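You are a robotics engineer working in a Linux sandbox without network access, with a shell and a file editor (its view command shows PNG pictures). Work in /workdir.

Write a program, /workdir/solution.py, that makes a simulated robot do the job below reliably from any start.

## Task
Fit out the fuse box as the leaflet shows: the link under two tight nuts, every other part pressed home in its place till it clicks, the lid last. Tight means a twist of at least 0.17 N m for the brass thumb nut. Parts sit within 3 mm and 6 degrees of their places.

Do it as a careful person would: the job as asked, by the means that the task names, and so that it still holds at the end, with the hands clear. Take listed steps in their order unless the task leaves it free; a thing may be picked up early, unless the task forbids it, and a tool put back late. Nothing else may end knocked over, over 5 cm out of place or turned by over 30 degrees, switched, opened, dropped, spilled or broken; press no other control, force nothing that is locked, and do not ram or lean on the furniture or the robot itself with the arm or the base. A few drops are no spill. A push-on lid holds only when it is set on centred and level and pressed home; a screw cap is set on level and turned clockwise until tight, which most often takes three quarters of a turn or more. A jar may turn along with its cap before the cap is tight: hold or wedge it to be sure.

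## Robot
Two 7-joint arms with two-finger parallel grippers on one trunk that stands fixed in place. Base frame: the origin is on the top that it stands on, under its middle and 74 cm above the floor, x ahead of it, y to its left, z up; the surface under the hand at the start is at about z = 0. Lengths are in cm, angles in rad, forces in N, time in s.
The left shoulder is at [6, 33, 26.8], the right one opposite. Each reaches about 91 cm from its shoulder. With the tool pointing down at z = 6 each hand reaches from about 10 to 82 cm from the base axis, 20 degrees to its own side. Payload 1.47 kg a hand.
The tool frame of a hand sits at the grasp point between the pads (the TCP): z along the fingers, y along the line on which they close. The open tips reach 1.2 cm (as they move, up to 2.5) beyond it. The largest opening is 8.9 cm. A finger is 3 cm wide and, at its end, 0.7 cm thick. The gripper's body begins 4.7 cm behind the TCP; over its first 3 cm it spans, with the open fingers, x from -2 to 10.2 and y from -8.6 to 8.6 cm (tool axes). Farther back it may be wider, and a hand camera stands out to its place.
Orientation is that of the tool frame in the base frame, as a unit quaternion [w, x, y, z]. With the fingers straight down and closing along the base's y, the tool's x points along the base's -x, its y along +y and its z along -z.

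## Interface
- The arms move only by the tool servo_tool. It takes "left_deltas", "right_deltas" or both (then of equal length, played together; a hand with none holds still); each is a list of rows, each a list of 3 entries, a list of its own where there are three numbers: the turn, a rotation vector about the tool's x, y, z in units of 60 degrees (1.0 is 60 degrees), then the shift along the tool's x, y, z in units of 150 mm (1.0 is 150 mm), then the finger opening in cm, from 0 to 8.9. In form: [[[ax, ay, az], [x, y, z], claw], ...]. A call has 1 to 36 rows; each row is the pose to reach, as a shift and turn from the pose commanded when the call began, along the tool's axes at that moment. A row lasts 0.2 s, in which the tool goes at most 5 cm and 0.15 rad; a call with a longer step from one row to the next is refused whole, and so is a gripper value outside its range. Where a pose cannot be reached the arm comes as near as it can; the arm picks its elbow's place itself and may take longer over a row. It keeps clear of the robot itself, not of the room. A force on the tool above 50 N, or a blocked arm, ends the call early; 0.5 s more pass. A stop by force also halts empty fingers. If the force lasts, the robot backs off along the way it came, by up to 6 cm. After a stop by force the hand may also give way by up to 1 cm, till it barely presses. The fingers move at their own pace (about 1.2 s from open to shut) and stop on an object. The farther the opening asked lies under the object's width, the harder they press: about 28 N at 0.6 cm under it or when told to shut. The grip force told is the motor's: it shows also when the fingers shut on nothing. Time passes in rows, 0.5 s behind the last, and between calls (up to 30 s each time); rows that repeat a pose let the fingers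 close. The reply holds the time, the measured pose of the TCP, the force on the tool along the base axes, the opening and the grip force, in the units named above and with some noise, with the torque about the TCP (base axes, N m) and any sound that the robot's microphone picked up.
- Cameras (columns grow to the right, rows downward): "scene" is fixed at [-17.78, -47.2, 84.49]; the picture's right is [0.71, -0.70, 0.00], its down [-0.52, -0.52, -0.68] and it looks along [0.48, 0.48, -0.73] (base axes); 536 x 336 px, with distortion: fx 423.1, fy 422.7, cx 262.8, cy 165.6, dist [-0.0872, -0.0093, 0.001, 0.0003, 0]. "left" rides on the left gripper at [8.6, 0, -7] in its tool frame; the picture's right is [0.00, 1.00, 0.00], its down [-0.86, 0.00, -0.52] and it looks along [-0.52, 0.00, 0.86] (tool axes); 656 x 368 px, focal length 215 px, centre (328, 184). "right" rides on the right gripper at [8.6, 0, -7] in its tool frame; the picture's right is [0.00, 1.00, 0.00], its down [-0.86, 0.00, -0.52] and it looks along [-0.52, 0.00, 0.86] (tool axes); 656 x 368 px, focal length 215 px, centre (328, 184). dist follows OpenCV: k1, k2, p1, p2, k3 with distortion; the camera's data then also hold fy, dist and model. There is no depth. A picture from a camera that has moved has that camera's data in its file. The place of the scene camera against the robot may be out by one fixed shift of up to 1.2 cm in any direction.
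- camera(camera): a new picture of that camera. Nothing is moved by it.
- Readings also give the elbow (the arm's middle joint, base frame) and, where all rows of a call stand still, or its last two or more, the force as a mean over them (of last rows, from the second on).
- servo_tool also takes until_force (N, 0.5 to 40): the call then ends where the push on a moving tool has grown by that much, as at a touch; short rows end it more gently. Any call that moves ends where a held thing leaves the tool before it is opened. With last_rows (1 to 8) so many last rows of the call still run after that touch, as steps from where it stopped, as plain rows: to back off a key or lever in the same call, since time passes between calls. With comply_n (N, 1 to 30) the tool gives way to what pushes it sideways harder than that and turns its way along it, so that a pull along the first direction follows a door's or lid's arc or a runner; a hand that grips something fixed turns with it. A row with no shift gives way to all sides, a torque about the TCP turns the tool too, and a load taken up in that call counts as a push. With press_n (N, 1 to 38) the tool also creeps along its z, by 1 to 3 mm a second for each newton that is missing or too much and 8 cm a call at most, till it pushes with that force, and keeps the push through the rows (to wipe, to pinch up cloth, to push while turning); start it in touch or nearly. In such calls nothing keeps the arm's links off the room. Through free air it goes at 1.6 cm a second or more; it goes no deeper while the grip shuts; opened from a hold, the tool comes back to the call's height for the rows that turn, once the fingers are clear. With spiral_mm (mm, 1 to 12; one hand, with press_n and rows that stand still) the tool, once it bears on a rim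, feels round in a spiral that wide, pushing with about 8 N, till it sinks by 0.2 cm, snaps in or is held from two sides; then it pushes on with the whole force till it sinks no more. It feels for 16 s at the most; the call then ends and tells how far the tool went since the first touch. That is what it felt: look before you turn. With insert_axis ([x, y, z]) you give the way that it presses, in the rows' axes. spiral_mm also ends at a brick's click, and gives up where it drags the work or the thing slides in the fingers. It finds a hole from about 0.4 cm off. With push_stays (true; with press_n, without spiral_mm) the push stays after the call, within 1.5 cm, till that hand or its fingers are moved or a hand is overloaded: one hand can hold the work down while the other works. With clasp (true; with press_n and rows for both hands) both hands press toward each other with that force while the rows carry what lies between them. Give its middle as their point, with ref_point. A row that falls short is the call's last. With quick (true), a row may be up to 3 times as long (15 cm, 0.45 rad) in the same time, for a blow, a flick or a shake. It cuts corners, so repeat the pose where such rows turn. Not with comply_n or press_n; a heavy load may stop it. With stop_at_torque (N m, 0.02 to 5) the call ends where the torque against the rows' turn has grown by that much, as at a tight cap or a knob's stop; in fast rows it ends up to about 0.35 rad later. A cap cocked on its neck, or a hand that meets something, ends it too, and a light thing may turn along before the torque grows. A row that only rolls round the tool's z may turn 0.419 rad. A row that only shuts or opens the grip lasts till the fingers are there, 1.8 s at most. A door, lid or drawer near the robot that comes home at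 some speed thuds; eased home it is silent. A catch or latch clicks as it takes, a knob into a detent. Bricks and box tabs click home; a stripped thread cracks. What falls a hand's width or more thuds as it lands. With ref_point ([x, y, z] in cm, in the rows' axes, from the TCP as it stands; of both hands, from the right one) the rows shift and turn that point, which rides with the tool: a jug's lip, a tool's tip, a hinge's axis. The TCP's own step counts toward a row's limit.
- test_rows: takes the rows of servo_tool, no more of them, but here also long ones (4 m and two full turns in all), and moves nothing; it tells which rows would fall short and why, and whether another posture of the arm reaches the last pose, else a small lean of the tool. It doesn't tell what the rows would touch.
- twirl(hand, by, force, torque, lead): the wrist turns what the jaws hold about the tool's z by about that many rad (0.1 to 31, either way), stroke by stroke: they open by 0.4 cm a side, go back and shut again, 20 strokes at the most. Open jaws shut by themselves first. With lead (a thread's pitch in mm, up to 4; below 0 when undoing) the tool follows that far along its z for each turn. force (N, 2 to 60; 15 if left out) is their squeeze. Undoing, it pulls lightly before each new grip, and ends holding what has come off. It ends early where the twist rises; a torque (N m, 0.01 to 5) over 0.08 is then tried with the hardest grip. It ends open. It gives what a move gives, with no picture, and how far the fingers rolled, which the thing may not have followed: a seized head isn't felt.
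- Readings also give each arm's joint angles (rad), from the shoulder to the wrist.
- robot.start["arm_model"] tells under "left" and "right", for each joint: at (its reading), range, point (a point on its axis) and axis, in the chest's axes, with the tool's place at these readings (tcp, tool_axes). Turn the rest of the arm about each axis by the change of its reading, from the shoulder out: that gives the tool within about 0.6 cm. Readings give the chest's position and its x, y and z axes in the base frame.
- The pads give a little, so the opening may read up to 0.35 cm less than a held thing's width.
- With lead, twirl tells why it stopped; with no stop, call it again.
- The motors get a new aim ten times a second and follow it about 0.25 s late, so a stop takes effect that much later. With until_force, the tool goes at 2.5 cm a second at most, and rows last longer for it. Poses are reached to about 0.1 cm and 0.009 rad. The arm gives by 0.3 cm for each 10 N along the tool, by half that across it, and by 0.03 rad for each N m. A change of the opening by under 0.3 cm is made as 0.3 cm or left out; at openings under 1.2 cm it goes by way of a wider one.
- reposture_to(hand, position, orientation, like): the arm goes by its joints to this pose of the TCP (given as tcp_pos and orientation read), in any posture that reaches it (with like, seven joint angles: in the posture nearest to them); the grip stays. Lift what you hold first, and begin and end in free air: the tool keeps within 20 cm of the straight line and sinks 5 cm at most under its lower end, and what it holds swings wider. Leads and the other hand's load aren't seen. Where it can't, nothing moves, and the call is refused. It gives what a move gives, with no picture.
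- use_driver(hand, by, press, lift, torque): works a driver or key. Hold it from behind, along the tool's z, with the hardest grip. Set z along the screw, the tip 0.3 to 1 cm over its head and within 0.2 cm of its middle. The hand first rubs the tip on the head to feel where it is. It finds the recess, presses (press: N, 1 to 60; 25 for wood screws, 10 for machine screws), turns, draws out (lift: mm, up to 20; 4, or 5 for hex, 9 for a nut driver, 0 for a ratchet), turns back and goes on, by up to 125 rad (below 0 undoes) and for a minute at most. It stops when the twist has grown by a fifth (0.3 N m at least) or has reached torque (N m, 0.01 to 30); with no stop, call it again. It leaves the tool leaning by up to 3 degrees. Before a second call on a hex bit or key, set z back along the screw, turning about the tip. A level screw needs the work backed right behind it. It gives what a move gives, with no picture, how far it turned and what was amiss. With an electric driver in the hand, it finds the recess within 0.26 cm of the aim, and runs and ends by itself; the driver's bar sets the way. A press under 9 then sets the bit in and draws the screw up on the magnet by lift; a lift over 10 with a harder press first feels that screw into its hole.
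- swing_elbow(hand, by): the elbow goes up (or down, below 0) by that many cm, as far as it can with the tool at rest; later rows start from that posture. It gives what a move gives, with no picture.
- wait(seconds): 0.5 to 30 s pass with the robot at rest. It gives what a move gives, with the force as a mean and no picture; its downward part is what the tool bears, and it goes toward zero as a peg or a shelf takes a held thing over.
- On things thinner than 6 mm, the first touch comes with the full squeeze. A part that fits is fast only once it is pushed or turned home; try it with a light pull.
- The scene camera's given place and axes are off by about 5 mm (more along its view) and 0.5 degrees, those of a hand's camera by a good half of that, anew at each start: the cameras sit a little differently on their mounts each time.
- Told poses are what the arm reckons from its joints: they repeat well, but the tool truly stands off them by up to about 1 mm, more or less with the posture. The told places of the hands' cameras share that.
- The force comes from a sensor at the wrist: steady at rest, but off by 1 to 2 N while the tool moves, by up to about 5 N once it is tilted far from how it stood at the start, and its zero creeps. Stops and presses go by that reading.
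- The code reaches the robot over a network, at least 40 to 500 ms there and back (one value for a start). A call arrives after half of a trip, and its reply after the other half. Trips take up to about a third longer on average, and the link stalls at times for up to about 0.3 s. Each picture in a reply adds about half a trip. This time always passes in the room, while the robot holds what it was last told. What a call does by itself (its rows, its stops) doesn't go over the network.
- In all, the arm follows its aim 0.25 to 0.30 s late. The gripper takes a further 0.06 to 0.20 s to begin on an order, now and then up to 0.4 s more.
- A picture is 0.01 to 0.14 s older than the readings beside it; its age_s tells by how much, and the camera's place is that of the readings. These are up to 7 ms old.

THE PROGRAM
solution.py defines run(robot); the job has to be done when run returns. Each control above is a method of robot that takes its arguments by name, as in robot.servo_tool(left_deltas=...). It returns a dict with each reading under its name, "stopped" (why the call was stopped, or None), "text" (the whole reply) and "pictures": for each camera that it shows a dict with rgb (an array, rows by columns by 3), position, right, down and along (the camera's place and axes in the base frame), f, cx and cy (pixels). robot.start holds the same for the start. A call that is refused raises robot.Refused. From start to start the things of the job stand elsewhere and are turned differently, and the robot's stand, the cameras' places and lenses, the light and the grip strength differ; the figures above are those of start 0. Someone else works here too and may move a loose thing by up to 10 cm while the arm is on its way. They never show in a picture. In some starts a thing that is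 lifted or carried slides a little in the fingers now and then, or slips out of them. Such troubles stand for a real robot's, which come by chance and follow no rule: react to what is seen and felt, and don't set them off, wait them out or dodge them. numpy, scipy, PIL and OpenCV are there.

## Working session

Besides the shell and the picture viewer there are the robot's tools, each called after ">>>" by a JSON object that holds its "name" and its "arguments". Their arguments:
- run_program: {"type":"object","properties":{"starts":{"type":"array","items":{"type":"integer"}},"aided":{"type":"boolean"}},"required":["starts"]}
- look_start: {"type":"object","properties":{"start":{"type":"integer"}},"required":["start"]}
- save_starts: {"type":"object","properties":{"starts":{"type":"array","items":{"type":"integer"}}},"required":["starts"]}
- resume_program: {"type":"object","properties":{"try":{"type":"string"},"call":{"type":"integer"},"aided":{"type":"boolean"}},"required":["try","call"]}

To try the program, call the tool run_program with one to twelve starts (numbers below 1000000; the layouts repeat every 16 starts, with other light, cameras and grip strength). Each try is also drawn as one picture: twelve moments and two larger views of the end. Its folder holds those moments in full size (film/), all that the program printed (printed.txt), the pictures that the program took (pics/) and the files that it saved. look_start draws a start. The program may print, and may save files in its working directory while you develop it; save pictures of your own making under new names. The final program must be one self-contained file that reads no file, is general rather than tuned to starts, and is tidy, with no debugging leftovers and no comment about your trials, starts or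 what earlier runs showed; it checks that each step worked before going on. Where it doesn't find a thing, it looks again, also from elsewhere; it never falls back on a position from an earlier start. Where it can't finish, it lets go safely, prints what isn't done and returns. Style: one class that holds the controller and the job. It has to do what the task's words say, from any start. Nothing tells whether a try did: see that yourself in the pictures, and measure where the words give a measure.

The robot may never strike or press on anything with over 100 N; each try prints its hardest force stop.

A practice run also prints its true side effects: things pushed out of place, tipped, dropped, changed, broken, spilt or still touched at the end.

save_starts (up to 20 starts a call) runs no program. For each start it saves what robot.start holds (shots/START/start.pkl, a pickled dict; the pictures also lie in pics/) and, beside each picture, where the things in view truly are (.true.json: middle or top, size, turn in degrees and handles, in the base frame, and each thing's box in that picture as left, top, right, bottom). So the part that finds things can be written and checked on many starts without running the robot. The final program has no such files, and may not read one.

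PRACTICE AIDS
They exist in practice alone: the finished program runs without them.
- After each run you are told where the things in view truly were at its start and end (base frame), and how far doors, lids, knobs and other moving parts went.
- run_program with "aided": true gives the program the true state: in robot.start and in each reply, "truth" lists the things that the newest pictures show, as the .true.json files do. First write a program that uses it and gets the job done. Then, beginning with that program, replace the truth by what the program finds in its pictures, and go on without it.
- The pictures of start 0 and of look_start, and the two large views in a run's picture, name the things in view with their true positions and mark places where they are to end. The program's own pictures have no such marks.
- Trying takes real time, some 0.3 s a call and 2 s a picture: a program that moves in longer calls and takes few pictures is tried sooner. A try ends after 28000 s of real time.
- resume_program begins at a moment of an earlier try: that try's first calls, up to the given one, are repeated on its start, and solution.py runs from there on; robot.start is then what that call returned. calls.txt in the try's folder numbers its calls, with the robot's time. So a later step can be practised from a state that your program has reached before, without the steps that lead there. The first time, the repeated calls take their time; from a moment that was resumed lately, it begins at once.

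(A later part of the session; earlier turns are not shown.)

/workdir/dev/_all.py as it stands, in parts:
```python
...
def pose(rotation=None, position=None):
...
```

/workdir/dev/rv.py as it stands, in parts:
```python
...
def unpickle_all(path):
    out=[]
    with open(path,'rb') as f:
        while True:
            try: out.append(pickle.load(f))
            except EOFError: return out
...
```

```bash
cd /workdir; cat > lg <<'E'
#!/usr/bin/env bash
# ./lg RUN START [from] [to] : condensed log
grep -v "lower 6\|closed\| press \|lower 5" runs/$1_start$2/log.txt | sed 's/reposture_to it found no way there; nothing moved//; s/\(\.[0-9]\)[0-9]\{4,\}/\1/g; s/  */ /g; s/; the commanded pose.*//' | awk -v a=${3:-0} -v b=${4:-99999} '{n=substr($1,2)+0; if(n>=a&&n<=b)print}' | uniq | cut -c1-${W:-150}
E
chmod +x lg; ./lg 026 17 | head -90
```

```text
[38 t70] REFUSED right [18.5, 21.0, 19.7]
[38 t70] REFUSED right [18.4, 21.0, 22.7]
[38 t70] REFUSED right [18.3, 21.0, 26.7]
[55 t113] survey [25. 8.06 -0. ] missing []
[62 t155] review link link 0.26 0.27 [ 3.92 19.74 0.81] [ 0. -0. -1.]
[62 t155] grasp link left set 6.58 2.90 [ 4.13 19.08 3.3 ] [-0.12 0.39 -0.91]
[72 t180] lower 4 -0.01 [-0.4 0.1 0.2] None stopped in row 13
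[75 t205] REFUSED left [19.9, 42.3, 10.3]
[81 t222] review nut nut 0.22 0.26 [19.7 41.05 0.74] [ 0. -0. -1.]
[81 t222] grasp nut left move 7.94 3.42 [19.63 40.99 3.01] [-0.32 -0.26 -0.91]
[86 t239] aside nut [30. 28.06 0.4 ] 0 False
[86 t239] REFUSED left [29.9, 28.0, 9.9]
[87 t241] REFUSED left [31.1, 28.0, 12.6]
[87 t241] REFUSED left [32.7, 28.0, 16.3]
[102 t281] review nut nut 0.20 0.24 [29.95 28.18 0.74] [ 0. -0. -1.]
[102 t281] grasp nut right set 1.02 3.44 [29.95 28.18 3.07] [ 0. 0. -1.]
[111 t302] lower 4 1.18 [-0.2 -0.2 -0.2] None stopped in row 7 
[115 t308] lower 3 0.79 [ 0.1 -0.2 -0.2] None None
[116 t326] spiral 0.48 None
[120 t392] twirl [25.42 0.69 8.74] 3.49 .0, 0.0], [0.0, 0.0, 1.0]]
fingers rolled: 14.504
strokes: 7
[165 t551] stroke 0.18 67.09 [0.09, -0.02, -0.15]
[167 t558] stroke 0.30 38.34 [0.01, -0.11, -0.03]
[169 t564] stroke 0.20 2.16 [0.1, -0.09, -0.01]
[173 t572] top 19 0.02
[179 t592] SETBACK the right hand didn't get to its place: None
[181 t606] REFUSED right [20.4, 29.2, 10.3]
[181 t606] REFUSED right [20.5, 28.8, 14.3]
[183 t615] REFUSED right [21.0, 32.0, 14.3]
[187 t625] SETBACK the right hand didn't get to its place: None
[194 t652] review nut nut 0.18 0.20 [19.98 30.6 0.74] [ 0. -0. -1.]
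[194 t652] grasp nut left move 8.42 3.42 [19.9 30.6 3.01] [-0.41 -0. -0.91]
[199 t670] aside nut [30. 28.06 0.4 ] 90 False
[213 t698] review nut nut 0.17 0.16 [30.02 28.11 0.74] [ 0. 0. -1.]
[213 t698] grasp nut right set 1.02 3.44 [30.02 28.11 3.07] [-0. -0. -1.]
[222 t719] lower 4 1.13 [-0.4 -0.1 -0.8] None stopped in row 7 
[226 t726] lower 3 1.13 [-0.5 0. -0.7] None stopped in row 5 
[227 t743] spiral 0.60 None
[231 t809] twirl [20.39 0.65 8.73] 3.38 .0, 0.0], [0.0, 0.0, 1.0]]
fingers rolled: 14.504
strokes: 7
[278 t976] stroke 0.18 44.31 [0.06, -0.14, -0.03]
[280 t982] stroke 0.31 8.33 [0.14, -0.06, -0.08]
[282 t990] stroke 0.25 47.65 [0.04, -0.08, 0.02]
[284 t995] stroke 0.18 8.08 [0.02, -0.1, -0.07]
[288 t1009] stroke 0.20 8.67 [0.02, -0.06, -0.04]
[292 t1017] top 21 0.04
[300 t1032] review brown relay brown relay 0.22 0.25 [32.56 -5.42 1.84] [0.23 0.96 0.18]
[300 t1032] grasp brown relay right pass 4.28 3.35 [33.76 -5.07 3.44] [-0.13 0.19 -0.97]
[311 t1053] held brown relay 84.86 74.14 [0.27 0.85] [-0.12 -0.01 0.02] [-0. -1.05 -0. ] ('err', [-0.13, -0.04, 0.18], 56)
[324 t1079] held brown relay 53.35 39.19 [0.22 0.94] [-0.32 -0.04 0.28] [-0. -0.52 0. ] ('err', [-0.12, -0.04, 0.14], 1)
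[327 t1086] gate 0.41
[329 t1091] pressed -0.10 True
[333 t1099] REFUSED right [25.5, 21.1, 15.1]
[333 t1099] REFUSED right [24.8, 21.4, 13.1]
[333 t1099] REFUSED right [26.0, 21.0, 20.0]
[336 t1106] SETBACK the right hand didn't get to its place: None
[337 t1108] REFUSED right [22.6, 22.2, 11.1]
[337 t1108] REFUSED right [22.2, 22.3, 15.1]
[337 t1108] REFUSED right [22.9, 22.1, 13.1]
[340 t1119] SETBACK the right hand didn't get to its place: None
[353 t1138] review white relay white relay 0.22 0.30 [23.95 21.81 1.47] [0.01 0.99 0.11]
[353 t1138] grasp white relay right move 9.01 3.95 [24.6 23.76 2.64] [ 0.01 -0. -1. ]
[358 t1151] aside white relay [26. 28.06 0.4 ] 0 False
[371 t1174] review white relay white relay 0.21 0.19 [25.92 28.07 1.38] [ 0. 1. -0.]
[371 t1174] grasp white relay right pass 2.02 3.95 [26.86 28.07 2.6 ] [-0. 0. -1.]
[382 t1196] held white relay 51.11 48.60 [0.23 0.56] [-0.06 -0.03 0.06] [ 0. -0.43 0. ] ('err', [-0.09, -0.09, 0.16], 52)
[396 t1223] held white relay 25.17 10.33 [0.24 0.69] [-0.27 -0.03 0.23] [-0. 4.35 0. ] ('err', [-0.06, -0.01, 0.1], 1)
[399 t1230] gate 0.40
[401 t1235] pressed -0.12 True
[414 t1271] review flasher flasher 0.17 0.16 [ 4.84 -17.62 1.42] [0.01 1. 0. ]
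[414 t1271] grasp flasher right move 10.41 4.04 [ 5.06 -16.32 2.85] [-0.03 -0.21 -0.98]
[419 t1286] aside flasher [26. 28.06 0.4 ] 0 False
[432 t1319] review flasher flasher 0.21 0.20 [26.09 28.14 1.24] [-0. 1. 0.04]
[432 t1319] grasp flasher right pass 2.03 4.04 [25.34 28.14 2.83] [-0. -0. -1.]
[438 t1333] SETBACK the right hand didn't get to its place: None
[444 t1345] held flasher 60.49 47.62 [0.24 0.74] [ 0.08 -0.03 -0.13] [-178.71 0.36 5.88] ('err', [0.03, -0.09, 0.01], 52)
[444 t1345] SETBACK the flasher sits turned in the right hand
[445 t1348] aside flasher [26. 28.06 0.4 ] 0 False
[446 t1351] REFUSED right [25.2, 28.0, 12.7]
[459 t1386] review flasher flasher 0.19 0.17 [26.11 27.7 1.42] [-0.31 0.95 0. ]
[459 t1386] grasp flasher right pass 2.01 4.03 [25.37 27.69 2.94] [ 0. -0. -1.]
[465 t1400] SETBACK the right hand didn't get to its place: None
[471 t1414] held flasher 58.89 36.01 [0.27 0.75] [-0.18 -0.02 0.26] [-0.47 1.82 -0.8 ] ('err', [-0.19, -0.0, 0.3], 52)
[485 t1442] held flasher 11.25 -23.48 [0.16 0.63] [-0.34 0.02 0.28] [ 0.04 4.56 -14.05] ('err', [-0.02, 0.04, 0.09], 0)
[488 t1449] gate 1.34
[492 t1456] lower 3 1.36 [-0.2 0. 0.2] None stopped in row 5 
[493 t1456] STOPPED servo_tool stopped in row 2 (left hand): it sank and bears again, or is held from two sides
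[493 t1460] spiral 0.24 stopped in row 2 (left hand): it sank and bears again, or is held from two sides
```

```bash
cd /workdir && ./lg 026 18 | head -60
```

```text
[40 t76] REFUSED right [22.0, 25.9, 25.8]
[43 t86] REFUSED left [22.0, -25.0, 25.8]
[54 t114] REFUSED left [12.0, 52.4, 20.8]
[54 t114] REFUSED left [12.0, 51.5, 23.7]
[54 t114] REFUSED left [12.0, 50.4, 27.5]
[56 t121] survey [35.01 12.95 0.03] missing []
[62 t158] review link link 0.30 0.29 [41.33 33.6 0.81] [-0. 0. -1.]
[62 t158] grasp link left set 0.01 2.90 [41.33 33.6 2.91] [-0. 0. -1.]
[71 t180] lower 4 1.37 [-0.7 -0.5 -0.3] None stopped in row 6 
[75 t187] lower 3 1.43 [-0.6 -0.4 0.1] None stopped in row 5 
[76 t206] spiral -0.08 None
[85 t224] review nut nut 0.19 0.22 [24.89 56.34 0.74] [ 0. -0. -1.]
[85 t224] grasp nut left set 0.39 3.44 [24.89 56.34 3.07] [ 0. -0. -1.]
[98 t252] held nut 30.43 23.11 [0.21 0.91] [ 0.03 -0.04 0.03] [-0. -4.36 0. ] ('err', [-0.15, 0.07, 0.06], 0)
[100 t257] lower 4 1.20 [-0.4 -0.4 -0.1] None stopped in row 7 
[104 t264] lower 3 1.18 [-0.9 -0.6 -0.2] None stopped in row 6 
[105 t264] STOPPED servo_tool stopped in row 2 (left hand): it sank and bears again, or is held from two sides
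[105 t267] spiral 0.53 stopped in row 2 (left hand): it sank and bears again, or is held from two sides
[109 t324] twirl [35.3 5.52 8.71] 3.47 .0, 0.0], [0.0, 0.0, 1.0]]
fingers rolled: 14.504
strokes: 6
[154 t485] stroke 0.19 38.48 [0.01, 0.01, -0.07]
[157 t496] SETBACK the nut isn't on its stud
[168 t517] review nut nut 0.21 0.16 [29.85 28.79 0.74] [ 0. -0. -1.]
[168 t517] grasp nut right set 1.03 3.44 [29.85 28.79 3.07] [-0. -0. -1.]
[179 t539] held nut 26.64 21.71 [0.21 0.94] [ 0.06 0.07 -0. ] [-0. 0.65 0. ] ('err', [0.13, 0.07, -0.0], 0)
[181 t544] lower 4 1.47 [-0.7 0. 1. ] None stopped in row 6 
[185 t551] lower 3 1.47 [-0.4 0.3 0.9] None stopped in row 6 
[186 t569] spiral 1.44 None
[187 t571] SETBACK the nut doesn't slip onto its stud
[195 t586] held nut 24.57 21.89 [0.19 0.94] [-0.02 0. -0.07] [-0. -0.2 -0. ] ('err', [0.08, 0.02, -0.06], 0)
[197 t591] lower 4 1.53 [-0.4 0. 0.8] None stopped in row 5 
[201 t597] lower 3 1.52 [-0.5 0.2 1.1] None stopped in row 5 
[202 t615] spiral 1.50 None
[203 t617] SETBACK the nut doesn't slip onto its stud
[204 t619] aside nut [16. 10.95 0.4 ] 0 False
[218 t647] review nut nut 0.25 0.24 [16. 10.83 0.74] [ 0. -0. -1.]
[218 t647] grasp nut right set 1.28 3.44 [16. 10.83 3.07] [-0. -0. -1.]
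[229 t670] held nut 28.54 26.32 [0.21 0.96] [ 0.1 0. -0.05] [ 0. -0.64 -0. ] ('err', [0.12, -0.04, -0.11], 0)
[231 t675] lower 4 1.49 [-0.5 -0.1 1. ] None stopped in row 6 
[235 t682] lower 3 1.51 [-0.5 -0.1 1. ] None stopped in row 6 
[236 t699] spiral 1.46 None
[237 t702] SETBACK the nut doesn't slip onto its stud
[245 t716] held nut 27.64 26.35 [0.22 0.95] [-0.01 0.04 -0.01] [-0. -0.39 -0. ] ('err', [0.14, 0.02, -0.07], 0)
[247 t722] lower 4 1.49 [-0.6 -0.1 0.9] None stopped in row 6 
[251 t728] lower 3 1.50 [-0.3 0.1 0.8] None stopped in row 6 
[252 t746] spiral 1.47 None
[253 t748] SETBACK the nut doesn't slip onto its stud
[254 t750] aside nut [16. 10.95 0.4 ] 0 False
[268 t778] review nut nut 0.25 0.24 [15.96 10.82 0.74] [ 0. -0. -1.]
[268 t778] grasp nut right set 1.32 3.44 [15.96 10.82 3.07] [ 0. 0. -1.]
[279 t799] held nut 29.73 23.36 [0.22 0.96] [ 0.1 0.02 -0.02] [-0. -1.22 0. ] ('err', [0.06, 0.04, -0.01], 0)
[281 t804] lower 4 1.46 [-0.2 0.1 1. ] None stopped in row 6 
[285 t811] lower 3 1.46 [-0.3 0.2 0.9] None stopped in row 6 
[286 t829] spiral 1.41 None
[287 t831] SETBACK the nut doesn't slip onto its stud
[295 t846] held nut 25.75 21.84 [0.2 0.95] [ 0.03 -0. -0.08] [ 0. 0.2 -0. ] ('err', [0.12, -0.01, -0.03], 0)
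[297 t851] lower 4 1.52 [-0.2 0. 1. ] None stopped in row 5 
[301 t857] lower 3 1.48 [0. 0.1 0.7] None stopped in row 6 
[302 t875] spiral 1.50 None
```

```bash
cd /workdir && ./lg 026 17 494 | head -30; ./py - <<'E'
from rv import *
C=unpickle_all('runs/026_start18/calls.pkl')
for n,name,k,r,aim,bias in C:
    if 152<=n<=158 and name!='camera':
        h=k.get('hand') or [x for x in k if x.endswith('_deltas')][0][:-7]
        print(n,name[:5],h,{a:b for a,b in k.items() if 'delt' not in a},len(k.get(h+'_deltas',[])),'t',r['time'],r[h+'_tcp_pos'],r[h+'_wrist_force'],r[h+'_moment'],'w',r[h+'_gripper_width'],r[h+'_gripper_force'],r.get('heard'),str(r['stopped'])[:70])
C=unpickle_all('runs/026_start17/calls.pkl')
for n,name,k,r,aim,bias in C[-16:]:
    if name!='camera':
        h=k.get('hand') or [x for x in k if x.endswith('_deltas')][0][:-7]
        print(n,name[:5],h,r['left_tcp_pos'],r['right_tcp_pos'],r[h+'_joint angles'],str(r['stopped'])[:70])
print(C[178][3]['text'])
E
```

```text
[494 t1462] pressed 0.24 True
[505 t1485] review black relay black relay 0.22 0.13 [37.85 8.84 1.38] [ 0. 1. -0.]
[505 t1485] grasp black relay left pass 2.25 3.95 [38.54 8.24 2.86] [ 0.16 -0.14 -0.98]
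[517 t1508] held black relay 81.64 68.04 [0.25 0.85] [-0.02 -0. 0.11] [-0. 1.31 0. ] ('err', [-0.02, -0.02, 0.15], 60)
[530 t1536] held black relay 32.21 16.22 [0.19 0.94] [-0.28 0. 0.35] [0. 4.81 0. ] ('err', [-0.06, -0.02, 0.29], 1)
[533 t1543] gate 0.26
[535 t1548] pressed -0.19 True
[537 t1551] SETBACK there is no clear way for the left arm
[539 t1556] SETBACK there is no clear way for the left arm
152 servo left {'stop_at_torque': np.float64(0.18)} 11 t 478.1 [36.24, 4.9, 7.88] [1.3, -3.2, 0.0] [0.0, -0.08, 0.02] w 2.23 28.0 None None
153 servo left {} 11 t 482.5 [36.25, 6.14, 7.95] [-1.3, 0.7, 2.9] [0.0, -0.04, -0.01] w 2.28 28.2 None None
154 servo left {'stop_at_torque': np.float64(0.19)} 11 t 485.1 [36.39, 5.45, 7.91] [0.1, -0.5, 1.0] [0.01, 0.01, -0.07] w 2.23 27.8 None stopped in row 7 (left hand): the torque grew by the amount asked; the
155 servo left {} 11 t 489.2 [36.32, 6.18, 7.9] [-1.3, 1.5, 1.1] [0.03, -0.02, 0.01] w 2.23 28.2 None None
156 servo left {'stop_at_torque': np.float64(0.3)} 11 t 493.8 [37.07, 4.32, 8.14] [16.3, -13.9, -9.5] [-0.35, -0.43, 0.02] w 1.68 14.4 None None
157 servo left {} 11 t 496.4 [37.34, 4.09, 8.27] [0.2, -0.2, -0.3] [0.01, 0.03, -0.02] w 3.08 0.0 None None
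158 servo left {} 2 t 498.0 [37.34, 4.09, 8.26] [0.1, -0.2, -0.3] [0.01, 0.03, -0.01] w 3.89 0.1 None None
526 servo right [23.97, 60.03, 27.99] [29.66, 4.11, 10.56] [0.815, 0.086, 0.188, 2.327, -0.023, 0.728, -0.552] None
527 repos left [16.03, 12.04, 23.67] [29.66, 4.11, 10.6] [1.482, -1.33, 0.023, 2.991, -0.414, 1.208, -2.082] None
528 servo left [19.01, 10.35, 17.53] [29.66, 4.11, 10.6] [1.353, -1.157, -0.089, 3.119, -0.562, 0.883, -2.065] None
531 servo right [19.0, 10.35, 17.54] [29.78, 4.61, 9.67] [0.836, 0.162, 0.19, 2.241, -0.099, 0.813, -0.476] None
532 servo right [19.0, 10.34, 17.54] [29.73, 4.65, 8.56] [0.838, 0.187, 0.188, 2.248, -0.108, 0.785, -0.466] None
533 servo right [18.99, 10.35, 17.55] [29.72, 4.66, 8.13] [0.841, 0.197, 0.188, 2.248, -0.12, 0.778, -0.456] None
534 servo right [18.99, 10.35, 17.55] [29.7, 4.57, 7.66] [0.836, 0.194, 0.188, 2.274, -0.124, 0.735, -0.454] None
535 servo right [19.0, 10.35, 17.55] [29.68, 4.5, 7.7] [0.833, 0.183, 0.19, 2.292, -0.122, 0.712, -0.454] None
536 servo right [19.0, 10.35, 17.54] [29.62, 4.41, 7.58] [0.836, 0.187, 0.19, 2.29, -0.131, 0.719, -0.447] None
537 servo right [18.99, 10.34, 17.54] [29.57, 4.67, 11.58] [0.831, 0.108, 0.204, 2.253, -0.098, 0.831, -0.469] None
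538 servo right [18.99, 10.35, 17.54] [29.57, 4.66, 11.56] [0.831, 0.108, 0.204, 2.253, -0.098, 0.831, -0.469] None
539 servo right [18.99, 10.34, 17.54] [29.43, 5.04, 17.58] [0.826, 0.017, 0.216, 2.169, -0.065, 1.0, -0.494] None
540 repos right [18.99, 10.34, 17.54] [23.98, -60.02, 27.99] [-0.991, -0.529, 0.007, 2.382, 0.002, 1.286, -0.286] None
541 repos left [23.97, 60.05, 27.98] [24.03, -60.02, 27.99] [-0.993, -0.527, 0.007, 2.381, 0.005, 1.286, -0.291] None
time: 592.5
left_tcp_pos: [24.06, 60.06, 28.02]
left_orientation: [0.0, 0.94, 0.341, 0.0]
left_wrist_force: [0.4, 0.1, -0.4]
left_moment: [-0.03, 0.04, 0.01]
left_gripper_width: 3.49
left_gripper_force: 0.0
left_joint angles: [-0.99, -0.524, 0.005, 2.377, 0.003, 1.29, -0.288]
left_elbow: [0.5, 24.51, 54.82]
right_tcp_pos: [21.38, 31.06, 12.03]
right_orientation: [0.012, 0.983, 0.169, -0.075]
right_wrist_force: [-0.3, -0.3, -0.1]
right_moment: [0.04, -0.05, 0.01]
right_gripper_width: 3.38
right_gripper_force: 0.0
right_joint angles: [1.077, 0.892, 0.387, 1.073, -0.176, 1.302, 1.052]
right_elbow: [16.49, -9.28, 41.41]
right hand out of reach, approached as far as the arm can: row 3 (row 3: the arm would meet the other arm; short by 2.3 cm and 0.0 rad)
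right joints allow a turn about the tool's z of: [0.0, 0.0]
chest position: [-0.01, -0.0, 26.8]
chest axes: [[1.0, 0.0, 0.0], [0.0, 1.0, 0.0], [0.0, 0.0, 1.0]]
```

```bash
cd /workdir && ./py - <<'E'
from rv import *
C=unpickle_all('runs/026_start18/calls.pkl')
for n,name,k,r,aim,bias in C:
    if n in(155,156,157):
        print(n,[l for l in r['text'].split('\n') if not l.startswith(('right','chest'))]); print(np.round(k['left_deltas'][-1][0],2),np.round(k['left_deltas'][-1][1],3))
import re
seen={}
for run in ('025_start0','026_start17','026_start18'):
  for n,name,k,r,aim,bias in unpickle_all(f'runs/{run}/calls.pkl'):
    for l in r.get('text','').split('\n'):
        if 'reach' in l or 'short' in l: print(run,n,l[:170])
E
```

```text
155 ['time: 489.2', 'left_tcp_pos: [36.32, 6.18, 7.9]', 'left_orientation: [0.0, 0.955, 0.297, 0.001]', 'left_wrist_force: [-1.3, 1.5, 1.1]', 'left_moment: [0.03, -0.02, 0.01]', 'left_gripper_width: 2.23', 'left_gripper_force: 28.2', 'left_joint angles: [0.426, 0.045, 0.297, 2.475, -0.024, 0.621, 1.344]', 'left_elbow: [11.21, 29.01, 55.81]', "left joints allow a turn about the tool's z of: [4.363, -1.745]"]
[ 0.   -0.   -0.64] [-0.01  -0.045 -0.   ]
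156 ['time: 493.8', 'left_tcp_pos: [37.07, 4.32, 8.14]', 'left_orientation: [0.007, 0.957, -0.291, 0.018]', 'left_wrist_force: [16.3, -13.9, -9.5]', 'left_moment: [-0.35, -0.43, 0.02]', 'left_gripper_width: 1.68', 'left_gripper_force: 14.4', 'left_joint angles: [0.391, 0.077, 0.353, 2.44, -0.051, 0.592, 0.194]', 'left_elbow: [11.91, 28.6, 55.6]', "left joints allow a turn about the tool's z of: [3.316, -2.793]"]
[0.   0.   1.13] [-0.042  0.062  0.   ]
157 ['time: 496.4', 'left_tcp_pos: [37.34, 4.09, 8.27]', 'left_orientation: [0.009, 0.955, -0.295, 0.024]', 'left_wrist_force: [0.2, -0.2, -0.3]', 'left_moment: [0.01, 0.03, -0.02]', 'left_gripper_width: 3.08', 'left_gripper_force: 0.0', 'left_joint angles: [0.391, 0.077, 0.353, 2.438, -0.058, 0.579, 0.19]', 'left_elbow: [12.02, 28.59, 55.59]', "left hand out of reach, approached as far as the arm can: row 1 (row 1: the arm can't take that pose from this posture; short by 0.0 cm and 0.052 rad)", "left joints allow a turn about the tool's z of: [3.316, -2.793]"]
[ 0.    0.   -1.13] [-0.042 -0.062  0.   ]
025_start0 156 left hand out of reach, approached as far as the arm can: row 2 (row 2: the arm would meet the other arm; short by 1.4 cm and 0.0 rad)
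025_start0 901 left hand out of reach, approached as far as the arm can: row 3 (row 3: the arm would meet the robot's body; short by 0.6 cm and 0.0 rad)
026_start17 39 right hand out of reach, approached as far as the arm can: row 10 (row 10: the arm would meet the other arm; short by 0.9 cm and 0.052 rad)
026_start17 179 right hand out of reach, approached as far as the arm can: row 3 (row 3: the arm would meet the other arm; short by 2.3 cm and 0.0 rad)
026_start17 182 right hand out of reach, approached as far as the arm can: row 19 (row 19: the arm would meet the other arm; short by 0.6 cm and 0.017 rad)
026_start17 187 right hand out of reach, approached as far as the arm can: row 2 (row 2: the arm would meet the other arm; short by 0.3 cm and 0.0 rad)
026_start17 336 right hand out of reach, approached as far as the arm can: row 3 (row 3: the arm would meet the other arm; short by 1.7 cm and 0.0 rad)
026_start17 338 right hand out of reach, approached as far as the arm can: row 25 (row 25: the arm would meet the other arm; short by 0.1 cm and 0.052 rad)
026_start17 340 right hand out of reach, approached as far as the arm can: row 1 (row 1: the arm would meet the other arm; short by 1.6 cm and 0.017 rad)
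026_start17 342 right hand out of reach, approached as far as the arm can: row 2 (row 2: the arm would meet the other arm; short by 1.4 cm and 0.0 rad)
026_start17 344 right hand out of reach, approached as far as the arm can: row 1 (row 1: the arm would meet the other arm; short by 1.5 cm and 0.0 rad)
026_start17 345 right hand out of reach, approached as far as the arm can: row 1 (row 1: the arm would meet the other arm; short by 1.7 cm and 0.052 rad)
026_start17 346 right hand out of reach, approached as far as the arm can: row 1 (row 1: the arm would meet the other arm; short by 1.5 cm and 0.0 rad)
026_start17 438 right hand out of reach, approached as far as the arm can: row 1 (row 1: the arm would meet the other arm; short by 0.6 cm and 0.0 rad)
026_start17 465 right hand out of reach, approached as far as the arm can: row 1 (row 1: the arm would meet the other arm; short by 0.5 cm and 0.0 rad)
026_start18 42 right hand out of reach, approached as far as the arm can: row 3 (row 3: the arm would meet the other arm; short by 0.4 cm and 0.0 rad)
026_start18 157 left hand out of reach, approached as far as the arm can: row 1 (row 1: the arm can't take that pose from this posture; short by 0.0 cm and 0.052 rad)
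026_start18 464 right hand out of reach, approached as far as the arm can: row 14 (row 14: joint 1, 7 at its end (1 is at the shoulder); short by 0.3 cm and 0.017 rad)
026_start18 466 right hand out of reach, approached as far as the arm can: row 1 (row 1: the arm would meet the other arm; short by 1.3 cm and 0.0 rad)
```

```bash
cd /workdir; wc -l src/*.py dev/*.py; ls runs | tail -5
```

```text
   362 src/a_geom.py
   112 src/b_models.py
   164 src/c_views.py
   341 src/d_fit.py
   128 src/d_grasp.py
   244 src/e_motion.py
   173 src/f_look.py
   446 src/g_work.py
  1970 dev/_all.py
    32 dev/ba.py
    24 dev/ba2.py
    39 dev/ba3.py
    47 dev/base0.py
    19 dev/cv0.py
    37 dev/dimfit.py
    36 dev/dims.py
    31 dev/ds.py
    16 dev/fitall.py
    48 dev/gather1.py
    46 dev/kin.py
    27 dev/learn.py
    28 dev/lib.py
    28 dev/mock.py
    13 dev/mont.py
    27 dev/rv.py
     8 dev/show.py
     6 dev/sub.py
    17 dev/survey_test.py
    32 dev/tomo.py
    64 dev/x_dev.py
    32 dev/x_exp.py
    20 dev/x_reach.py
     4 dev/x_run.py
     8 dev/x_run_steps.py
  4629 total
023_start0
024_start0
025_start0
026_start17
026_start18
```

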